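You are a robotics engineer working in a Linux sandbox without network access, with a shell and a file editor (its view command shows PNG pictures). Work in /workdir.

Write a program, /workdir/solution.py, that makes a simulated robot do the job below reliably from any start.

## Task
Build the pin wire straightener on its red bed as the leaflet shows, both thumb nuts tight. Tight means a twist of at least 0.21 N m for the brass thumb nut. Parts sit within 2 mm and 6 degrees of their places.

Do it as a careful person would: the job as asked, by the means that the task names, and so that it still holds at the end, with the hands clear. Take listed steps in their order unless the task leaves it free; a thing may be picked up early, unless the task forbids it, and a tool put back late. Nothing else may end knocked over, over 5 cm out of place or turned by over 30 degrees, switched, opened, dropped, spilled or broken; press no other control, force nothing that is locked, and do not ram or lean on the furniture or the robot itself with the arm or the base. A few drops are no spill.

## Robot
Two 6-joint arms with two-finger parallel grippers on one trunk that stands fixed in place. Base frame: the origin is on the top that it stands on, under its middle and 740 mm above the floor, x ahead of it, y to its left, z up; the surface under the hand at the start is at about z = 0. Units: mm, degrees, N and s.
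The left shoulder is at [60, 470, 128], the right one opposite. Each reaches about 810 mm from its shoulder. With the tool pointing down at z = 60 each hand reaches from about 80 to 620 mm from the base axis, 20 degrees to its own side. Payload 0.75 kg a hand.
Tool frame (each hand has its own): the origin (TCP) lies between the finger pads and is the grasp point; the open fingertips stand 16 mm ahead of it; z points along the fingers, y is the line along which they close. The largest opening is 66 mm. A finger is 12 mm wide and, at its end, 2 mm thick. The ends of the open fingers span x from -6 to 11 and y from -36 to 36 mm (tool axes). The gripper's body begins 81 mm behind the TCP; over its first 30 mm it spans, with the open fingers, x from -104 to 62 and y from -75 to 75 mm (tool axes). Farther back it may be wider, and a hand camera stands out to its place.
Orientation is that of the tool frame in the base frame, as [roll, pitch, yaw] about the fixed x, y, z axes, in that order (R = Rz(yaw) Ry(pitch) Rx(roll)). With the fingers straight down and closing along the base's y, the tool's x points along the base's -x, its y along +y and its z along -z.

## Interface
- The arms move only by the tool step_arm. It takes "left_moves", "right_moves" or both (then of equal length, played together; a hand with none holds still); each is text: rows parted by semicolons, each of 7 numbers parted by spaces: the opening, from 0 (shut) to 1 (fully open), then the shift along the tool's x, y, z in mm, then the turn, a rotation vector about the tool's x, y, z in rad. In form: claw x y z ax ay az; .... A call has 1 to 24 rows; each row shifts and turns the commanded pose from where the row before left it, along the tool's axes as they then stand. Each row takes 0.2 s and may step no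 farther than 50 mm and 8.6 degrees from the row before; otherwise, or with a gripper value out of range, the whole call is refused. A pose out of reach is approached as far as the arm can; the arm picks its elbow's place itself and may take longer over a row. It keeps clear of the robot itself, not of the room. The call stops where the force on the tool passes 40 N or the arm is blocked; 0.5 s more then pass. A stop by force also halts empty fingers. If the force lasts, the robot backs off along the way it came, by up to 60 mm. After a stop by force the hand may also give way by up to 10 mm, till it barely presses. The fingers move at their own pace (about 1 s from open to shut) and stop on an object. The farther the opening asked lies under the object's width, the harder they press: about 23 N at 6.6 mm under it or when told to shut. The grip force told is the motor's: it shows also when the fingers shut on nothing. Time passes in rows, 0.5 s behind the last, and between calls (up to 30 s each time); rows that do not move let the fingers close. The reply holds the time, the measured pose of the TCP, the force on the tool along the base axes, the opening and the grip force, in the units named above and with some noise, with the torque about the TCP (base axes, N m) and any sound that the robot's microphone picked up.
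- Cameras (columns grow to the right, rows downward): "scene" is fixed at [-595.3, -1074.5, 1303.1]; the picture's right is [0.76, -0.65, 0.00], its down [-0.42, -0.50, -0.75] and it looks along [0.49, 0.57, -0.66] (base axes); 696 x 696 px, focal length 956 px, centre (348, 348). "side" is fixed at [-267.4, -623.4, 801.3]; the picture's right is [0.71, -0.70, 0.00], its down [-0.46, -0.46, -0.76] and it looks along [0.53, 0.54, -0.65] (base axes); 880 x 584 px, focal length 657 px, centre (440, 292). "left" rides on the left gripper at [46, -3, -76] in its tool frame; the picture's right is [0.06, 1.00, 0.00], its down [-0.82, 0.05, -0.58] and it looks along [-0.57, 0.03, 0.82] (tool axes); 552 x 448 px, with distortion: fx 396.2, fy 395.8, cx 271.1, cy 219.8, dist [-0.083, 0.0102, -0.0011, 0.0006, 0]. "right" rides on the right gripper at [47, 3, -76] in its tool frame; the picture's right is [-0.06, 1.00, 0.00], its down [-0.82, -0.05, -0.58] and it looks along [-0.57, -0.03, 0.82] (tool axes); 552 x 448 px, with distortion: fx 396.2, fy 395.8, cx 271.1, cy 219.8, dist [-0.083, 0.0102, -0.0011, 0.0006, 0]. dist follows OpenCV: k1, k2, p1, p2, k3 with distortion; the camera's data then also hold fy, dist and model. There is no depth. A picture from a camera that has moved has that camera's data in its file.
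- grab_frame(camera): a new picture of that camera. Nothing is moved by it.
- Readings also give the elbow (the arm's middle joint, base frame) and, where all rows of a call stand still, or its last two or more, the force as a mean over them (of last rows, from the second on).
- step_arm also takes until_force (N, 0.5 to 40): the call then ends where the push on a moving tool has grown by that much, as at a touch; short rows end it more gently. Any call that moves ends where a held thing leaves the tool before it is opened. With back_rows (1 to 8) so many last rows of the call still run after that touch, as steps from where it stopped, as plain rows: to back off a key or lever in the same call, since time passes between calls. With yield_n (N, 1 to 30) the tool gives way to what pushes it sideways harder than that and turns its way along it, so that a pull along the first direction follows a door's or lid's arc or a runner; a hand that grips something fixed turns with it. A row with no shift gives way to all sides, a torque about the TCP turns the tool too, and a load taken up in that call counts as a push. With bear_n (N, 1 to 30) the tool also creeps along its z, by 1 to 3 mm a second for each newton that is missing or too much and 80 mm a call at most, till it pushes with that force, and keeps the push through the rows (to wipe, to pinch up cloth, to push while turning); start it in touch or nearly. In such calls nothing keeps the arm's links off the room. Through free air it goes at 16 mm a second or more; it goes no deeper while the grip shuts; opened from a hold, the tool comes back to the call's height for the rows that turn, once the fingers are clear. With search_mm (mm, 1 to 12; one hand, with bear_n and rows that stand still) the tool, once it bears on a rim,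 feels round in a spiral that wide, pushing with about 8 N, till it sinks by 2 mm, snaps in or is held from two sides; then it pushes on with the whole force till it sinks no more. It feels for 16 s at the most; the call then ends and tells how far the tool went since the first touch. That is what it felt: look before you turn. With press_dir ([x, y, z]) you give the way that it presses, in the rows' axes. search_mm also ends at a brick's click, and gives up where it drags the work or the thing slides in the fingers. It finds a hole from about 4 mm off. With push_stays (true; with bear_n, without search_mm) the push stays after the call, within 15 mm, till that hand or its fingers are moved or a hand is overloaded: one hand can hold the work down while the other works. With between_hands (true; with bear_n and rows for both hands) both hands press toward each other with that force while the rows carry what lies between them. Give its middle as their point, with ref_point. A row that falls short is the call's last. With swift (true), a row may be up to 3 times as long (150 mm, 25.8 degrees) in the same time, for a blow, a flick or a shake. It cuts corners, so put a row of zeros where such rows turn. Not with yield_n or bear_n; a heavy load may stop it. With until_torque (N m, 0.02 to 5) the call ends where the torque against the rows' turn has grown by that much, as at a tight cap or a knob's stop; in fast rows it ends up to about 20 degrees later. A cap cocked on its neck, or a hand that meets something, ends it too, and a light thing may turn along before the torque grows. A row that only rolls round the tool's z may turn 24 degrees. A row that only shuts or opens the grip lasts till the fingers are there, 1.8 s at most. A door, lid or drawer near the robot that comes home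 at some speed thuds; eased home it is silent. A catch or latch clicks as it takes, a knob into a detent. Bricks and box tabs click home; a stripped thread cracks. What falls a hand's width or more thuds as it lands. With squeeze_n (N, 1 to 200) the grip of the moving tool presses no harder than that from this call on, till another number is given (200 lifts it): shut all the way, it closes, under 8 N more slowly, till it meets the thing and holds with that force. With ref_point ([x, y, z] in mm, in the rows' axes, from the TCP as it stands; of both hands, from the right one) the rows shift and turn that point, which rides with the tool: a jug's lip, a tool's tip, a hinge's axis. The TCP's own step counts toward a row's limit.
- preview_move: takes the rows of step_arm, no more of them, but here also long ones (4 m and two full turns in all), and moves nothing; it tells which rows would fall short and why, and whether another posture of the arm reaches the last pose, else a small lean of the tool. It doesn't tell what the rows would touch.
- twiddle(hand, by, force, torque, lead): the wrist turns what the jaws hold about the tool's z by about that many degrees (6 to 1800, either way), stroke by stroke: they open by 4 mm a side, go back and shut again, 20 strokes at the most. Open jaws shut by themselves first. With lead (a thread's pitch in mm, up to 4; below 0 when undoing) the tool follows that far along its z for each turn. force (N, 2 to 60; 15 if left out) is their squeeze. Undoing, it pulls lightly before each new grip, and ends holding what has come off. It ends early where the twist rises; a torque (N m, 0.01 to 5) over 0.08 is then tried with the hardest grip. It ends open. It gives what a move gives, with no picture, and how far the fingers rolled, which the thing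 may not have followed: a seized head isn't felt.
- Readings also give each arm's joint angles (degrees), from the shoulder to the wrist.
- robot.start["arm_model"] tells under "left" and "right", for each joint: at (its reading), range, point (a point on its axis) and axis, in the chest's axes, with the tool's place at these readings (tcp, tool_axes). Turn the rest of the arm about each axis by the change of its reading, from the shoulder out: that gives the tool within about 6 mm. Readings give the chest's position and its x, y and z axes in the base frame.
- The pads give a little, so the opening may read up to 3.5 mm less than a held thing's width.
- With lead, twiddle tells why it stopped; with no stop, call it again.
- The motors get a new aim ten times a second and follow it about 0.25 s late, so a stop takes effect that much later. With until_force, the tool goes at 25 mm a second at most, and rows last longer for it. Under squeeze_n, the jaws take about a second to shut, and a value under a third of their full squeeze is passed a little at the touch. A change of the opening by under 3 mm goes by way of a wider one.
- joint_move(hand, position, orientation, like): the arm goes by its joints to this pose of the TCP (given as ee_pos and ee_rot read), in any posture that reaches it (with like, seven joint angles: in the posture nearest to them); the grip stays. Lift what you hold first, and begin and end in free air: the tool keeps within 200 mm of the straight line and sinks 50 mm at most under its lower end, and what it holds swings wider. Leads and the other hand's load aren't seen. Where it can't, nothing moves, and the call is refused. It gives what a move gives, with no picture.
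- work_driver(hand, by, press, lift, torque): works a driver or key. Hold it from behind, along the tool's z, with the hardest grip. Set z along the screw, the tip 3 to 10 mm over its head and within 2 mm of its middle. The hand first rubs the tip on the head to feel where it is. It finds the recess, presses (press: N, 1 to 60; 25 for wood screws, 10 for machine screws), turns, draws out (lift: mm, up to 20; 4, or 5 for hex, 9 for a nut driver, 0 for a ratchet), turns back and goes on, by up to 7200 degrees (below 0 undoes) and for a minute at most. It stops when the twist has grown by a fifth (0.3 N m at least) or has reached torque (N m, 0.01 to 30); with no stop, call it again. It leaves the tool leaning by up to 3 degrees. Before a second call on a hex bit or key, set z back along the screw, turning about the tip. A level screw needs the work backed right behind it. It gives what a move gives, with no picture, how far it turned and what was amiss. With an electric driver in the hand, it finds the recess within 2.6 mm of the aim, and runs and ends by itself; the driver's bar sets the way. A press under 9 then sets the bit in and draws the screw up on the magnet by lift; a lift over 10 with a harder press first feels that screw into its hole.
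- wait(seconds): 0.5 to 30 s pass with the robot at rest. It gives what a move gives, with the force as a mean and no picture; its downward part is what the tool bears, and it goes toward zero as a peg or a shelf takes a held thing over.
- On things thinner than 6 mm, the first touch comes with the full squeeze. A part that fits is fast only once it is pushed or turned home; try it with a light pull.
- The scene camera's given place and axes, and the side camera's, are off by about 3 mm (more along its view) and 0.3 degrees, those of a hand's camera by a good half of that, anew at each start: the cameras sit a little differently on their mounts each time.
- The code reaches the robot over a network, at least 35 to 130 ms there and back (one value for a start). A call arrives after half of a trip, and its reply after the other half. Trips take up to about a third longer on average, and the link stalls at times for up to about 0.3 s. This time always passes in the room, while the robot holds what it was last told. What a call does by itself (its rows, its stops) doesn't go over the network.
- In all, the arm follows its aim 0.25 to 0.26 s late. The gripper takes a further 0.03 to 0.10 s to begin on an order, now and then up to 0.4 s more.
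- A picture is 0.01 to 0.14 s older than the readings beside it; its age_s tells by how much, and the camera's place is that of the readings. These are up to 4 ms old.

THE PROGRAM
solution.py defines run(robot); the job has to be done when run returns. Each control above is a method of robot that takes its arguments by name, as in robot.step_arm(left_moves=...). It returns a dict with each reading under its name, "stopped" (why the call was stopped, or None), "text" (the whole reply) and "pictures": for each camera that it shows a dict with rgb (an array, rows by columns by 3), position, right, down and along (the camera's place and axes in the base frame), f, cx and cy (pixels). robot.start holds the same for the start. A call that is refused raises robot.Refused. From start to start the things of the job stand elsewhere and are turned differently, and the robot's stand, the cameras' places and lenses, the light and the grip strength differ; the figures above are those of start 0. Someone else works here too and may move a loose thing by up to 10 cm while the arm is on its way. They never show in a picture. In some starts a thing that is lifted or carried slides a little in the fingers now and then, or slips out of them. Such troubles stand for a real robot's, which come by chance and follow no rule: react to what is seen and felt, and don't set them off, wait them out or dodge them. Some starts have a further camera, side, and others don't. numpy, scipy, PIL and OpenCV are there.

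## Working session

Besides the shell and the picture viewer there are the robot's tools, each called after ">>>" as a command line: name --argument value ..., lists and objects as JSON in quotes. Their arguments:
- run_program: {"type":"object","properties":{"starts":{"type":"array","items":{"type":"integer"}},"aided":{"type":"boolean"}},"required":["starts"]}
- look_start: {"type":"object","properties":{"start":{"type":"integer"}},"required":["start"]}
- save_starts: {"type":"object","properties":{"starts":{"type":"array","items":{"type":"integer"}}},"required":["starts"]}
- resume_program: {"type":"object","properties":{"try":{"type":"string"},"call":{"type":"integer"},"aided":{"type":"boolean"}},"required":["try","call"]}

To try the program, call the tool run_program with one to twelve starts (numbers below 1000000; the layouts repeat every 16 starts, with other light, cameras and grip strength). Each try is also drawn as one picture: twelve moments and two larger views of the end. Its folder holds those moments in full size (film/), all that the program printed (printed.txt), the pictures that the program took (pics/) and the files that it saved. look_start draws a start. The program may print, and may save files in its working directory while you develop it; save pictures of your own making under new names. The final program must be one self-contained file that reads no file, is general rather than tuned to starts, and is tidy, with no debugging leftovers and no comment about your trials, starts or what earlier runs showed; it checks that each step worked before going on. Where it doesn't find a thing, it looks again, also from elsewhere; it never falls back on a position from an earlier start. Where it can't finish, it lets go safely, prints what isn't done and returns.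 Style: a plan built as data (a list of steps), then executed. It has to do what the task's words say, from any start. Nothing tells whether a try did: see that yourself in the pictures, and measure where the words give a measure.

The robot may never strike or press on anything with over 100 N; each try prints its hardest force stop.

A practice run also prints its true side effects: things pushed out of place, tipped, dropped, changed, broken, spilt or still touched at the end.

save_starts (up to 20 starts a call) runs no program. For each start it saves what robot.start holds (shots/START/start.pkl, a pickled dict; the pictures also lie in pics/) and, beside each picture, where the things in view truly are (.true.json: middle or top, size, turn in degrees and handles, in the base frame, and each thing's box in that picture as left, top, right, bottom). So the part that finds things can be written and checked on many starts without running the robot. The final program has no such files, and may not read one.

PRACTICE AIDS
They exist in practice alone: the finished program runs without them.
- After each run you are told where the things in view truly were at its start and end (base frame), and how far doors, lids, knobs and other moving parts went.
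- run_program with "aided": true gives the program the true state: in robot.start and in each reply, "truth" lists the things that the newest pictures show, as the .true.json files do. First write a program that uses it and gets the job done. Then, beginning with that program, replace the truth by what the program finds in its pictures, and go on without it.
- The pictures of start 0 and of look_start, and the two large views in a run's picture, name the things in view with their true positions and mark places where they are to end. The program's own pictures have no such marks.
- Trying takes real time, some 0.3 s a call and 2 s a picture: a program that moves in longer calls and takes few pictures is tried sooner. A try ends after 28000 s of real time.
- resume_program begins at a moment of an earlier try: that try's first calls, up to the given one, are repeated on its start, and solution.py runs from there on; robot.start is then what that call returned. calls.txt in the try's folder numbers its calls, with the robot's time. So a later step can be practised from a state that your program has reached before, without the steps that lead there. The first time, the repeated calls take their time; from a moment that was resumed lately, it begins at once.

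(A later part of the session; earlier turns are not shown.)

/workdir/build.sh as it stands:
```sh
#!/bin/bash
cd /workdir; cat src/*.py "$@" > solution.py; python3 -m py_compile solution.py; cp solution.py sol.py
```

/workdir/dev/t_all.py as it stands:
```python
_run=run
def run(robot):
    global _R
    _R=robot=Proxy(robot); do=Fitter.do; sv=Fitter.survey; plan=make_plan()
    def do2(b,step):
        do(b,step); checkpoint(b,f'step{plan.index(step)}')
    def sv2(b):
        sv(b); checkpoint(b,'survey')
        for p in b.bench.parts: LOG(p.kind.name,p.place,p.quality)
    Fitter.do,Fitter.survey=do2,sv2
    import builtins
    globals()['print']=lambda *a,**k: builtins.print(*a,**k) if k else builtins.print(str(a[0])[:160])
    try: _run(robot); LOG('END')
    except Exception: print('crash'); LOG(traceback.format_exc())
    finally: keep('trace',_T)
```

View /workdir/v/a.png

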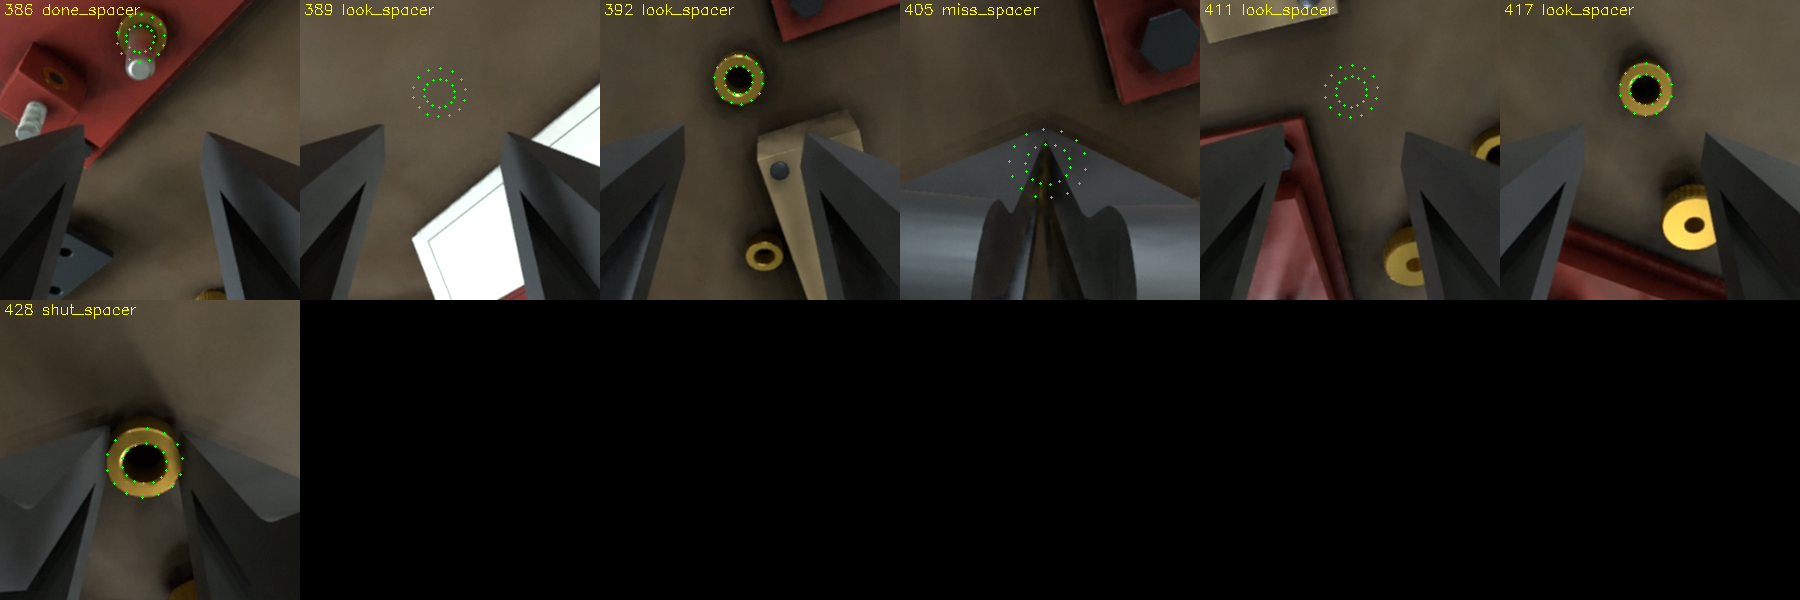

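```bash
cd /workdir && ./build.sh dev/harness.py dev/t_all.py; wc -l src/*.py dev/*.py
```

```text
   156 src/10_core.py
   149 src/15_view.py
   229 src/20_arm.py
   289 src/35_find.py
    65 src/37_calib.py
   237 src/40_bench.py
   314 src/50_survey.py
   483 src/60_build.py
    15 src/70_run.py
    35 dev/collect.py
    46 dev/harness.py
    60 dev/off.py
    15 dev/plantest.py
    17 dev/plot.py
    14 dev/show.py
    19 dev/slides.py
     9 dev/sub.py
    15 dev/t_all.py
    15 dev/t_ik.py
    18 dev/t_inject.py
    17 dev/t_resume.py
    42 dev/t_servo.py
     8 dev/t_survey.py
  2267 total
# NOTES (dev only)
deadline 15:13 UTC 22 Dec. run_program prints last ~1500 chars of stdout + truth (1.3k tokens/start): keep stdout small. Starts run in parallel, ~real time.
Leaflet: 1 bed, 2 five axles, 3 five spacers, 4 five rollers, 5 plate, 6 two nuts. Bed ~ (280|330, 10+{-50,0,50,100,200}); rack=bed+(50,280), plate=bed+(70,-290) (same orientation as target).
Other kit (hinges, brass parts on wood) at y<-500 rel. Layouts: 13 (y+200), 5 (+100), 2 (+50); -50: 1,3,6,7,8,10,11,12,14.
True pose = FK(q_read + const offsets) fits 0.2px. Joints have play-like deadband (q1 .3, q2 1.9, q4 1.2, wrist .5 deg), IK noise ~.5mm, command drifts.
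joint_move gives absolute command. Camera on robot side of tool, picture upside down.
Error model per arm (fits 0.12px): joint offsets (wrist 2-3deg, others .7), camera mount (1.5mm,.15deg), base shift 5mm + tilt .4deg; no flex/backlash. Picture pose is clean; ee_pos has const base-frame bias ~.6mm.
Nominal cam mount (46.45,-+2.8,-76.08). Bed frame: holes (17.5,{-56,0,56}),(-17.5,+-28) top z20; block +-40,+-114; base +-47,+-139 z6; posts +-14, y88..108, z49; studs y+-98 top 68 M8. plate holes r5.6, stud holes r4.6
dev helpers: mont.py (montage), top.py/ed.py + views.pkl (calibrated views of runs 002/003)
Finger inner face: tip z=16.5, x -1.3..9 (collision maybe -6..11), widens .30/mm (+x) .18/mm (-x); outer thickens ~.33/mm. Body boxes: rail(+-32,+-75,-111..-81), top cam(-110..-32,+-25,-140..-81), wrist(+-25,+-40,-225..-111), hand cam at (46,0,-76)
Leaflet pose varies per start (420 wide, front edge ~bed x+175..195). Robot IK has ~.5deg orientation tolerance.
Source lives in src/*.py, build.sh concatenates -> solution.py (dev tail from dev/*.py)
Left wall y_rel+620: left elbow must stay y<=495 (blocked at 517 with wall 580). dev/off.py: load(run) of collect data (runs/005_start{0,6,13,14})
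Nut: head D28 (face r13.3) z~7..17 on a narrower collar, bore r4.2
files >40MB are lost on restart. dev/harness.py (LOG, keep_view, checkpoint/restore), build: ./build.sh dev/harness.py dev/t_all.py
```

```bash
cd /workdir && cat src/10_core.py src/15_view.py
```

```text
"""Build the pin wire straightener on its red bed.

The arms' readings are some millimetres and degrees off, so each arm is first calibrated
with its hand camera against the five holes of the bare bed.  Every part is then looked at
just before it is taken, measured again in the fingers, steered over its place by feedback
on the readings, and looked at once more when it has been let go.

Units are mm and degrees.  Poses are 4 x 4 matrices in the base frame.
"""
import itertools
from dataclasses import dataclass

import cv2
import numpy as np
from scipy.optimize import least_squares
from scipy.spatial.transform import Rotation

# ---------------------------------------------------------------------------------------
# The kit.  Places are given in the bed's frame, whose origin is on the table under its middle.
# ---------------------------------------------------------------------------------------

HOLES = np.array([(17.5, -56), (-17.5, -28), (17.5, 0), (-17.5, 28), (17.5, 56)])
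STUDS = np.array([(0.0, -98), (0.0, 98)])
HOLE_RADIUS, HOLE_FLOOR, BED_TOP = 5.1, 6.0, 20.0
POST_TOP, THREAD_START, STUD_TOP = 48.0, 61.5, 68.0
PLATE_HOLES, PLATE_BORES = np.vstack([HOLES, STUDS]), [5.6] * 5 + [4.6] * 2
RACK_SLOTS = np.array([(0.0, y) for y in (-84, -42, 0, 42, 84)])
RACK_FLOOR, RACK_TOP, STAND_TOP = 8.0, 26.0, 18.0
LEAFLET_WIDTH, LEAFLET_HEIGHT, LEAFLET_SETBACK, LEAFLET_DEPTH = 420.0, 273.0, 130.0, 195.0
# The share of the table that belongs to this kit: beyond it are walls and another kit.
WORK_DEPTH, WORK_LEFT, WORK_RIGHT = 400.0, 610.0, -520.0


@dataclass(frozen=True)
class Kind:
    """A kind of part.  A part's frame has its origin in the middle of its top face."""
    name: str
    count: int
    width: float
    length: float
    height: float
    grip: float  # how far under the top face the fingertips hold it
    face: float = 0.0  # radius of the top face of a round part
    bore: float = 0.0
    brass: bool = False


AXLE = Kind("axle", 5, 10, 10, 52, grip=22, face=3.7)
SPACER = Kind("spacer", 5, 19, 19, 9, grip=8, face=9.4, bore=5.5, brass=True)
ROLLER = Kind("roller", 5, 36, 36, 18, grip=17, face=17.8, bore=5.5)
PLATE = Kind("bridge plate", 1, 54, 228, 6, grip=6.5)
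NUT = Kind("thumb nut", 2, 28, 28, 17, grip=11, face=13.3, bore=4.2, brass=True)
RINGS = (SPACER, ROLLER, NUT)


@dataclass(eq=False)
class Part:
    kind: Kind
    pose: np.ndarray
    quality: float = 1.0
    built: bool = False

    @property
    def place(self):
        return self.pose[:3, 3]

    @property
    def foot(self):
        return apply(self.pose, -UP * self.kind.height)

    @property
    def tumbled(self):
        """Whether an axle has fallen over, or a ring lies otherwise than flat on the table."""
        if self.kind is AXLE:
            return self.pose[2, 2] < 0.9
        return self.kind in RINGS and (self.pose[2, 2] < 0.997 or abs(self.place[2] - self.kind.height) > 3)


class Trouble(Exception):
    """An attempt went wrong; the step may be tried again."""


# ---------------------------------------------------------------------------------------
# Geometry
# ---------------------------------------------------------------------------------------

UP = np.array([0.0, 0.0, 1.0])


def turn(axis, degrees):
    """Pose(s) turned about one coordinate axis."""
    angle = np.radians(degrees)
    i = "xyz".index(axis)
    j, k = (i + 1) % 3, (i + 2) % 3
    pose = np.zeros(np.shape(angle) + (4, 4))
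    pose[..., i, i] = pose[..., 3, 3] = 1
    pose[..., j, j] = pose[..., k, k] = np.cos(angle)
    pose[..., k, j], pose[..., j, k] = np.sin(angle), -np.sin(angle)
    return pose


def shift(offset):
    """Pose(s) shifted by an offset."""
    offset = np.asarray(offset, float)
    pose = np.tile(np.eye(4), offset.shape[:-1] + (1, 1))
    pose[..., :3, 3] = offset
    return pose


def nudge(offset, degrees):
    """A pose from an offset and a rotation vector."""
    pose = shift(offset)
    pose[:3, :3] = Rotation.from_rotvec(np.radians(degrees)).as_matrix()
    return pose


def flat_pose(x, y, yaw):
    return shift([x, y, 0]) @ turn("z", yaw)


def inverse(pose):
    return np.linalg.inv(pose)


def apply(pose, points):
    """Points carried by one pose, or by each of several."""
    points = np.asarray(points, float)
    origin = pose[..., :3, 3] if points.ndim == 1 else pose[..., None, :3, 3]
    return points @ np.swapaxes(pose[..., :3, :3], -1, -2) + origin


def at_height(xy, z):
    xy = np.asarray(xy, float)[..., :2]
    return np.concatenate([xy, np.full(xy.shape[:-1] + (1,), float(z))], axis=-1)


def norm(vectors):
    return np.linalg.norm(vectors, axis=-1)


def angle_of(pose):
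    """How far a pose is turned, in degrees."""
    cosine = (np.trace(pose[..., :3, :3], axis1=-2, axis2=-1) - 1) / 2
    return np.degrees(np.arccos(np.clip(cosine, -1, 1)))


def yaw_of(pose):
    return np.degrees(np.arctan2(pose[1, 0], pose[0, 0]))


def tool_pose(place, yaw, lean=0.0, point=(0, 0, 0)):
    """The tool pointing down, leaning towards the heading `yaw`, with its `point` at `place`."""
    attitude = turn("z", yaw) @ turn("y", 180 - np.asarray(lean, float))
    return shift(place) @ attitude @ shift(-np.asarray(point, float))


# ---------------------------------------------------------------------------------------
# Pictures
# ---------------------------------------------------------------------------------------

FINGER_TIP = 16.5


def camera_pose(picture):
    pose = shift(picture["position"])
    axes = np.column_stack([picture["right"], picture["down"], picture["along"]])
    pose[:3, :3] = Rotation.from_matrix(axes).as_matrix()
    return pose


def finger_points(opening, back, end=(-2.5, 9.5)):
    """Points on both fingers' outlines, at these distances behind their tips (tool frame)."""
    back = np.asarray(back, float)
    flare = np.minimum(back, 62)
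    low, high, thick = np.minimum(end[0], -2.5 - 0.18 * flare), np.maximum(end[1], 9.5 + 0.3 * flare), 2.5 + 0.33 * flare
    points = [np.column_stack([low + across * (high - low), opening / 2 + deep * thick, FINGER_TIP - back])
              for across in np.linspace(0, 1, 4) for deep in (0, 1)]
    return np.array([np.vstack(points) * [1, sign, 1] for sign in (1, -1)])


class View:
    """A picture with its camera.  A hand camera's pose follows its arm's calibration."""

    def __init__(self, picture, arm=None, q=None, opening=None):
        self.picture, self.arm, self.q, self.opening = picture, arm, q, opening
        self.image = cv2.GaussianBlur(picture["rgb"], (0, 0), 0.6)
        self.focal = np.array([picture["f"], picture.get("fy", picture["f"])])
        self.centre = np.array([picture["cx"], picture["cy"]])
        self.distortion = np.array(picture.get("dist", np.zeros(5)), float)
        self.clear = np.full(self.image.shape[:2], 255, np.uint8)
        self.tint = np.ones(3)  # the table's colour in this camera
        self.update()

    def update(self):
        if self.arm is None:
            self.pose = camera_pose(self.picture)
            return
        self.tool, self.tint = self.arm.pose_at(self.q), self.arm.tint
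        self.pose = self.tool @ self.arm.camera_in_tool()
        self.clear[:] = 255
        for finger in finger_points(self.opening, [0, 25, 50, 62]):
            local = apply(inverse(self.arm.camera_in_tool()), finger)
            outline = cv2.convexHull(self.pixels(local).astype(np.int32))
            cv2.fillConvexPoly(self.clear, outline, 0)
            cv2.polylines(self.clear, [outline], True, 0, 7)

    def pixels(self, local):
        """Pixels of points in the camera's frame."""
        xy = local[..., :2] / np.maximum(local[..., 2:], 1.0)
        x, y = np.moveaxis(xy, -1, 0)
        k1, k2, p1, p2, _ = self.distortion
        r2 = np.minimum(x * x + y * y, 2.0)
        skew = np.stack([2 * p1 * x * y + p2 * (r2 + 2 * x * x), p1 * (r2 + 2 * y * y) + 2 * p2 * x * y], axis=-1)
        return (xy * (1 + k1 * r2 + k2 * r2 * r2)[..., None] + np.clip(skew, -0.01, 0.01)) * self.focal + self.centre

    def project(self, points):
        return self.pixels((points - self.pose[:3, 3]) @ self.pose[:3, :3])

    def on_level(self, pixels, z):
        """Where the rays of pixels meet the height z."""
        flat = (np.reshape(pixels, (-1, 1, 2)) - self.centre) / self.focal
        flat = cv2.undistortPoints(flat, np.eye(3), self.distortion).reshape(-1, 2)
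        rays = at_height(flat, 1) @ self.pose[:3, :3].T
        return self.pose[:3, 3] + rays * ((z - self.pose[2, 3]) / np.minimum(rays[:, 2:], -1e-3))

    def sample(self, pixels, image=None):
        """Colours at pixels, and whether each is in the picture and clear of the fingers."""
        image = self.image.astype(np.float32) if image is None else image
        shape = np.shape(pixels)[:-1]
        grid = np.clip(np.reshape(pixels, (shape[0], -1, 2)), -9, 9999).astype(np.float32)
        colours = cv2.remap(image, grid, None, cv2.INTER_LINEAR)
        seen = cv2.remap(self.clear, grid, None, cv2.INTER_LINEAR) == 255
        return colours.reshape(shape + image.shape[2:]), seen.reshape(shape)

    def shows(self, poses, points):
        """How well this camera would show each point from each of some poses, from 0 to 1."""
        local = apply(inverse(poses), points)
        _, seen = self.sample(self.pixels(local), self.clear)
        return seen * (local[..., 2] > 50) * np.clip((520 - norm(local)) / 170, 0, 1)

    def colours(self, points):
        return self.sample(self.project(points))


def is_red(colours):
    red, green, blue = np.moveaxis(colours.astype(np.float32), -1, 0)
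    return (red > 1.75 * green) & (red > 1.75 * blue) & (red > 35)


def table_tint(views, bed):
    """The colour that the table around the bed has in some views of one camera."""
    grid = apply(bed, at_height(np.mgrid[-200:160:10, -250:251:10].reshape(2, -1).T, 0))
    colours = np.vstack([colours[seen & ~is_red(colours)] + 1 for colours, seen in (view.colours(grid) for view in views)])
    return np.median(colours / colours[:, 1:2], axis=0) if len(colours) else np.ones(3)


def circle(radius, z=0.0, count=48):
    """An outline: points on a level circle, and a second point just beyond each."""
    angles = np.linspace(0, 2 * np.pi, count, endpoint=False) + np.array([[0], [0.01]])
    return np.stack([radius * np.cos(angles), radius * np.sin(angles), np.full_like(angles, z)], axis=-1)


def find_edges(view, outline, reach):
    """The strongest edge within `reach` pixels across each point of an outline."""
    pixels, beyond = view.project(outline)
    normals = (beyond - pixels)[:, ::-1] * [1, -1]
    normals /= norm(normals)[:, None] + 1e-12
    offsets = np.arange(-reach - 1, reach + 1.01, 0.5)
    colours, seen = view.sample(pixels[:, None] + offsets[:, None] * normals[:, None])
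    slope = norm(colours[:, 2:] - colours[:, :-2])
    peak, rows = slope[:, 1:-1].argmax(axis=1) + 1, np.arange(len(pixels))
    before, top, after = (slope[rows, peak + i] for i in (-1, 0, 1))
    offset = offsets[peak + 1] + 0.25 * (before - after) / np.minimum(before - 2 * top + after, -1e-6)
    seen = seen.all(axis=1)
    return pixels + offset[:, None] * normals, normals, seen & (top > 3) & (top >= np.maximum(before, after)), seen


def fit_outline(views, outline_at, guess, spread, reaches=(5, 3, 2)):
    """Fit the parameters of an outline, or of one outline for each view, to the edges in some views.

    Gives the parameters and the share of the visible outline that lies on an edge.
    """
    def outlines(values):
        outline = outline_at(values)
        return outline if outline.ndim == 4 else [outline] * len(views)

    guess = best = np.array(guess, float)
    for reach in reaches:
        edges = [find_edges(view, outline, reach) for view, outline in zip(views, outlines(best))]

        def misses(values):
            return np.concatenate([((view.project(outline[0]) - pixels) * normals).sum(axis=1)[found]
                                   for view, outline, (pixels, normals, found, _) in zip(views, outlines(values), edges)])

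        for _ in range(3):
            miss = misses(best)
            slopes = np.column_stack([(misses(best + step) - miss) / 1e-3 for step in np.diag(spread) * 1e-3])
            weights = 1 / (1 + (miss / (0.25 * reach)) ** 2) ** 2
            hessian = (slopes.T * weights) @ slopes + np.eye(len(best))
            best = best - spread * np.linalg.solve(hessian, slopes.T @ (weights * miss) + (best - guess) / spread)
    visible = sum(seen.sum() for *_, seen in edges)
    scale = views[0].focal[0] / norm(outlines(best)[0][0].mean(axis=0) - views[0].pose[:3, 3])
    return best, (np.abs(misses(best)) < max(0.9, 0.45 * scale)).sum() / max(visible, 0.4 * len(edges[0][3]))
```

```bash
cd /workdir && cat src/20_arm.py src/37_calib.py
```

```text
# ---------------------------------------------------------------------------------------
# An arm
# ---------------------------------------------------------------------------------------

FULL_OPENING = 66.0
JOINT_LOW = np.array([-170, -88, 14, -85, 12, -168])
JOINT_HIGH = np.array([170, 78, 162, 85, 122, 168])
# How far each joint rests from its aim after turning forward, and after turning back.
LAG_FORWARD = np.array([-0.15, -0.25, -0.55, -0.2, -0.25, -0.2])
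LAG_BACK = np.array([0.15, 1.45, 0.6, 0.2, 0.25, 0.2])
STIFFNESS = 800.0  # N of push per radian that the aim lies under what the tool touches, as seen from the shoulder
# What calibration may find: joint offsets, camera shift and turn, base shift and tilt.
ERROR_SPREAD = np.array([1.0] * 3 + [3.0] * 3 + [1.5] * 3 + [0.15] * 3 + [5.0] * 3 + [0.4] * 2)


class Arm:
    """Kinematics, calibration and motion of one arm.

    Joint angles are those of the ideal linkage that gives the read pose.  The methods take and
    give true poses: the read ones corrected by the calibration in `errors`.
    """

    def __init__(self, robot, hand):
        self.robot, self.hand = robot, hand
        self.side = 1 if hand == "left" else -1
        model = robot.start["arm_model"][hand]
        points = np.array(model["point"])
        self.shoulder = points[1] + robot.start["chest position"]
        self.links = norm(np.diff([points[1], points[3], points[5], model["tcp"]], axis=0))
        self.errors = np.zeros(len(ERROR_SPREAD))
        self.tint = np.ones(3)
        self.opening = FULL_OPENING
        self.held = None
        self.biases = [np.zeros(3)]
        self.lag = (LAG_FORWARD + LAG_BACK) / 2
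        self.reply = robot.start
        picture = robot.start["pictures"][hand]
        self.mount = inverse(self._read_pose()) @ camera_pose(picture)
        self.mount[:3, 3] = 46.45, -2.8 * self.side, -76.1
        self.biases = [(camera_pose(picture) @ inverse(self.mount) - self._read_pose())[:3, 3]]
        self.q = self._solve(self._read_pose())

    # Kinematics

    def frames(self, q):
        """The ideal linkage's elbow, wrist and tool poses."""
        a, b, c, d, e, f = np.moveaxis(q, -1, 0)
        upper, fore, hand = (shift(UP * length) for length in self.links)
        elbow = shift(self.shoulder) @ turn("z", a) @ turn("y", b) @ upper
        wrist = elbow @ turn("y", c) @ fore
        return elbow, wrist, wrist @ turn("z", d) @ turn("y", e) @ turn("z", f) @ hand

    def _solve(self, pose):
        """The ideal linkage's joint angles, elbow up; NaN well beyond its reach."""
        upper, fore, hand = self.links
        x, y, z = np.moveaxis(apply(pose, -UP * hand) - self.shoulder, -1, 0)
        cosine = (x * x + y * y + z * z - upper ** 2 - fore ** 2) / (2 * upper * fore)
        c = np.where(cosine < 1.02, np.arccos(np.clip(cosine, -1, 1)), np.nan)
        b = np.arctan2(np.hypot(x, y), z) - np.arctan2(fore * np.sin(c), upper + fore * np.cos(c))
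        a, b, c = np.degrees([np.arctan2(y, x), b, c])
        w = turn("y", -b - c) @ turn("z", -a) @ pose
        wrist = np.degrees([np.arctan2(w[..., 1, 2], w[..., 0, 2]),
                            np.arctan2(np.hypot(w[..., 0, 2], w[..., 1, 2]), w[..., 2, 2]),
                            np.arctan2(w[..., 2, 1], -w[..., 2, 0])])
        return np.stack([a, b, c, *wrist], axis=-1)

    def _base(self, errors):
        return nudge(self.shoulder + errors[12:15], [*errors[15:], 0]) @ shift(-self.shoulder)

    def pose_at(self, q, errors=None):
        errors = self.errors if errors is None else errors
        return self._base(errors) @ self.frames(q + errors[:6])[2]

    def camera_in_tool(self, errors=None):
        errors = self.errors if errors is None else errors
        return shift(errors[6:9]) @ self.mount @ nudge([0, 0, 0], errors[9:12])

    def joints_for(self, pose):
        return self._solve(inverse(self._base(self.errors)) @ pose) - self.errors[:6]

    def reaches(self, pose, spare=0.0):
        q = self.joints_for(pose)
        return np.all((q > JOINT_LOW + spare) & (q < JOINT_HIGH - spare), axis=-1)

    def heading_to(self, place):
        offset = np.asarray(place)[:2] - self.shoulder[:2]
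        return np.degrees(np.arctan2(offset[1], offset[0]))

    # Readings

    def _read_pose(self):
        pose = shift(self.reply[self.hand + "_ee_pos"] + np.mean(self.biases, axis=0))
        pose[:3, :3] = Rotation.from_euler("xyz", self.reply[self.hand + "_ee_rot"], degrees=True).as_matrix()
        return pose

    @property
    def pose(self):
        return self.pose_at(self.q)

    @property
    def width(self):
        return self.reply[self.hand + "_grip_width"]

    @property
    def push(self):
        """The upward force on the tool, which the joints' friction hardly blurs."""
        return self.reply[self.hand + "_contact_force"][2]

    @property
    def twist(self):
        """The torque that holds the tool back from turning clockwise, in N m."""
        return self.reply[self.hand + "_ft_torque"][2]

    def _take_reply(self, reply, aims):
        """Note the readings, and where in its play each joint now rests."""
        self.reply = reply
        before, self.q = self.q, self._solve(self._read_pose())
        steps = np.diff(np.vstack([before - self.lag, aims]), axis=0)
        expected, travel = self.lag, 0
        for step in steps:
            last, expected = expected, np.clip(expected - step, LAG_FORWARD, LAG_BACK)
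            travel = travel + np.abs(step + expected - last)
        moved, asked = self.q - before, steps.sum(axis=0)
        lag = np.clip(self.q - aims[-1], LAG_FORWARD, LAG_BACK)
        lag = np.where((moved > 0.2) & (asked > 0), LAG_FORWARD, lag)
        lag = np.where((moved < -0.2) & (asked < 0), LAG_BACK, lag)
        self.lag = np.where((travel > 2) & (not reply["stopped"]), expected, lag)
        TRACE(self, before, aims[-1])

    def look(self):
        """A picture taken at rest."""
        self.rest()
        picture = self.robot.grab_frame(camera=self.hand)["pictures"][self.hand]
        return View(picture, self, self._solve(camera_pose(picture) @ inverse(self.mount)), self.width)

    def learn_bias(self, view):
        """The position reading has a constant bias that the camera's data do not have."""
        self.biases.append(self.frames(view.q)[2][:3, 3] - self.reply[self.hand + "_ee_pos"])

    # Motion

    def _rows(self, aims):
        poses = self.frames(np.vstack([self.q - self.lag, aims]))[2]
        steps = inverse(poses[:-1]) @ poses[1:]
        turns = Rotation.from_matrix(steps[:, :3, :3]).as_rotvec()
        rows = np.column_stack([np.full(len(steps), self.opening / FULL_OPENING), steps[:, :3, 3], turns])
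        return {self.hand + "_moves": ";".join(" ".join(f"{v:.5f}" for v in row) for row in rows)}

    def send(self, aims, **options):
        """Lead the aim through a list of joint angles."""
        aims = np.array(aims)
        if not np.isfinite(aims).all():
            raise Trouble("a pose is out of reach")
        for chunk in np.array_split(aims, -(-len(aims) // 24)):
            try:
                reply = self.robot.step_arm(**self._rows(chunk), **options)
            except self.robot.Refused as refusal:
                raise Trouble(f"a move was refused ({refusal})") from refusal
            self._take_reply(reply, chunk)
            if self.reply["stopped"]:
                break
        return self.reply

    def rest(self, rows=1, **options):
        return self.send([self.q - self.lag] * rows, **options)

    def set_opening(self, opening, rows=1, **options):
        self.opening = float(np.clip(opening, 0, FULL_OPENING))
        return self.rest(rows, **options)

    def _aim_for(self, goal, heading):
        """The aim that brings the joints to `goal` when they arrive turning the way of `heading`."""
        edge = np.where(heading > 0, LAG_FORWARD, LAG_BACK)
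        return goal - self.lag - (edge - self.lag) * np.clip(np.abs(heading) / 0.12, 0, 1)

    def follow(self, path, pace=40.0, **options):
        """Move along a dense path of joint angles that starts at the present ones, easing in and out."""
        poses = self.frames(path)[2]
        steps = inverse(poses[:-1]) @ poses[1:]
        effort = np.append(0, np.cumsum(np.maximum(norm(steps[:, :3, 3]) / pace, angle_of(steps) / 6.5) + 1e-9))
        count = int(np.ceil(effort[-1])) + (2 if effort[-1] > 0.5 else 0)
        speed = np.minimum(1, np.minimum(np.arange(1, count + 1), np.arange(count, 0, -1)) / 3)
        along = np.cumsum(speed) / speed.sum() * effort[-1]
        goals = np.column_stack([np.interp(along, effort, joint) for joint in path.T])
        lead = self._aim_for(path[-1], path[-1] - path[int(0.7 * (len(path) - 1))]) - path[-1]
        blend = np.minimum(1, np.arange(1, count + 1) / min(count, 3))[:, None]
        return self.send(goals - self.lag * (1 - blend) + lead * blend, **options)

    def line_to(self, pose):
        """Joint angles along the straight line to a pose."""
        start, share = self.pose, np.linspace(0, 1, 12)[:, None]
        poses = shift(start[:3, 3] + share * (pose[:3, 3] - start[:3, 3]))
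        spin = Rotation.from_matrix(pose[:3, :3] @ start[:3, :3].T).as_rotvec()
        poses[:, :3, :3] = Rotation.from_rotvec(share * spin).as_matrix() @ start[:3, :3]
        path = self.joints_for(poses)
        if not np.all(np.abs(np.diff(path, axis=0)) < 45):
            raise Trouble("a pose is out of reach")
        return path

    def move(self, pose, pace=20.0, **options):
        return self.follow(self.line_to(pose), pace, **options)

    def steer(self, pose):
        """One small step towards a pose that takes up most of the play of each joint that has to reverse."""
        goal = self.joints_for(pose)
        self.send([0.6 * self._aim_for(goal, goal - self.q) + 0.4 * (goal - self.lag)])

    def ease(self, wanted=2.0):
        """Raise the aim by as much as makes the tool push harder than wanted."""
        if self.push > wanted + 2:
            rise = (self.push - wanted) * norm((self.pose[:3, 3] - self.shoulder)[:2]) / STIFFNESS
            self.send([self.joints_for(shift(UP * rise) @ self.pose) - self.lag])

    def retreat(self, pose):
        """Move to a pose, and make sure that the tool has risen that far."""
        for _ in range(3):
            self.move(pose, 10)
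            if self.pose[2, 3] > pose[2, 3] - 10:
                break

    def lift(self, rise):
        self.retreat(shift(UP * rise) @ self.pose)

    def roll(self, degrees, pace, **options):
        """Turn the last joint alone; clockwise from above is positive."""
        shares = np.linspace(0, 1, 1 + int(np.ceil(abs(degrees) / pace + 1e-6)))[1:, None]
        return self.send(self.q - self.lag + shares * [0, 0, 0, 0, 0, degrees], **options)


# ---------------------------------------------------------------------------------------
# Finding the bed, and calibrating the arms on it
# ---------------------------------------------------------------------------------------

def bed_candidates(views):
    """Poses of red patches that could be the bed, the likeliest first."""
    found = []
    for view in views:
        count, labels = cv2.connectedComponents((is_red(view.image) & (view.clear > 0)).astype(np.uint8))
        for label in np.flatnonzero(np.bincount(labels.ravel())[1:] > 300) + 1:
            outline = max(cv2.findContours((labels == label).astype(np.uint8), cv2.RETR_EXTERNAL,
                                           cv2.CHAIN_APPROX_NONE)[0], key=len)
            points = view.on_level(outline, BED_TOP - 4)[:, :2].astype(np.float32)
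            middle, sides, _ = cv2.minAreaRect(points)
            misfit = abs(max(sides) - 290) + 2 * abs(min(sides) - 110)
            if 60 < middle[0] < 600 and abs(middle[1]) < 600:
                found.append((misfit, middle))
    return [flat_pose(*middle, 0) for _, middle in sorted(found)]


def find_holes(view, bed, trusted):
    """The pixels of the bed's five holes in the order of HOLES (NaN where hidden), or None.

    Unless the bed's pose is `trusted`, all five have to be in view.
    """
    top, spots = TopView(view, BED_TOP, bed[:3, 3], 180), []
    for peak in top.peaks(top.roundness(HOLE_RADIUS), 0.5, 15):
        (x, y, radius), support = fit_outline([view], lambda v: circle(v[2], BED_TOP) + [v[0], v[1], 0],
                                              [*peak[:2], HOLE_RADIUS], [3, 3, 1], (3, 2))
        paint, seen = view.colours(circle(8.5)[0] + peak)
        if support > 0.8 and abs(radius - HOLE_RADIUS) < 1.1 and np.mean(is_red(paint) & seen) > 0.8:
            spots.append((x, y, BED_TOP))
    spots = np.reshape(spots, (-1, 3))
    fitted, count = match_pattern(spots, HOLES, 8.0)
    if count < (3 if trusted else 5):
        return None
    gaps = norm(apply(flat_pose(*fitted) if count == 5 else bed, at_height(HOLES, BED_TOP)) - spots[:, None])
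    pixels = np.where(gaps.min(axis=0)[:, None] < 8, view.project(spots[gaps.argmin(axis=0)]), np.nan)
    return pixels if np.isfinite(pixels).sum() >= 6 else None


def calibrate(arms, sightings, bed):
    """Fit the arms' errors and the bed's pose to (view, hole pixels) pairs; gives that pose and the misfit."""
    size = len(ERROR_SPREAD)

    def misses(values):
        holes = apply(flat_pose(*values[:3]), at_height(HOLES, BED_TOP))
        result = []
        for arm, scaled in zip(arms, values[3:].reshape(-1, size)):
            own = [(view, pixels) for view, pixels in sightings if view.arm is arm]
            if own:
                errors = scaled * ERROR_SPREAD
                cameras = arm.pose_at(np.array([view.q for view, _ in own]), errors) @ arm.camera_in_tool(errors)
                seen = own[0][0].pixels(apply(inverse(cameras), holes))
                result.append(np.nan_to_num(seen - [pixels for _, pixels in own]).ravel() / 0.25)
        return np.concatenate(result + [values[3:]])

    values = np.concatenate([bed[:2, 3], [yaw_of(bed)]] + [arm.errors / ERROR_SPREAD for arm in arms])
    values = least_squares(misses, values, max_nfev=8).x
    fit = least_squares(misses, values, loss="soft_l1", f_scale=2, max_nfev=15)
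    for arm, scaled in zip(arms, fit.x[3:].reshape(-1, size)):
        arm.errors = scaled * ERROR_SPREAD
    return flat_pose(*fit.x[:3]), 0.25 * np.median(np.abs(fit.fun[:10 * len(sightings)]))
```

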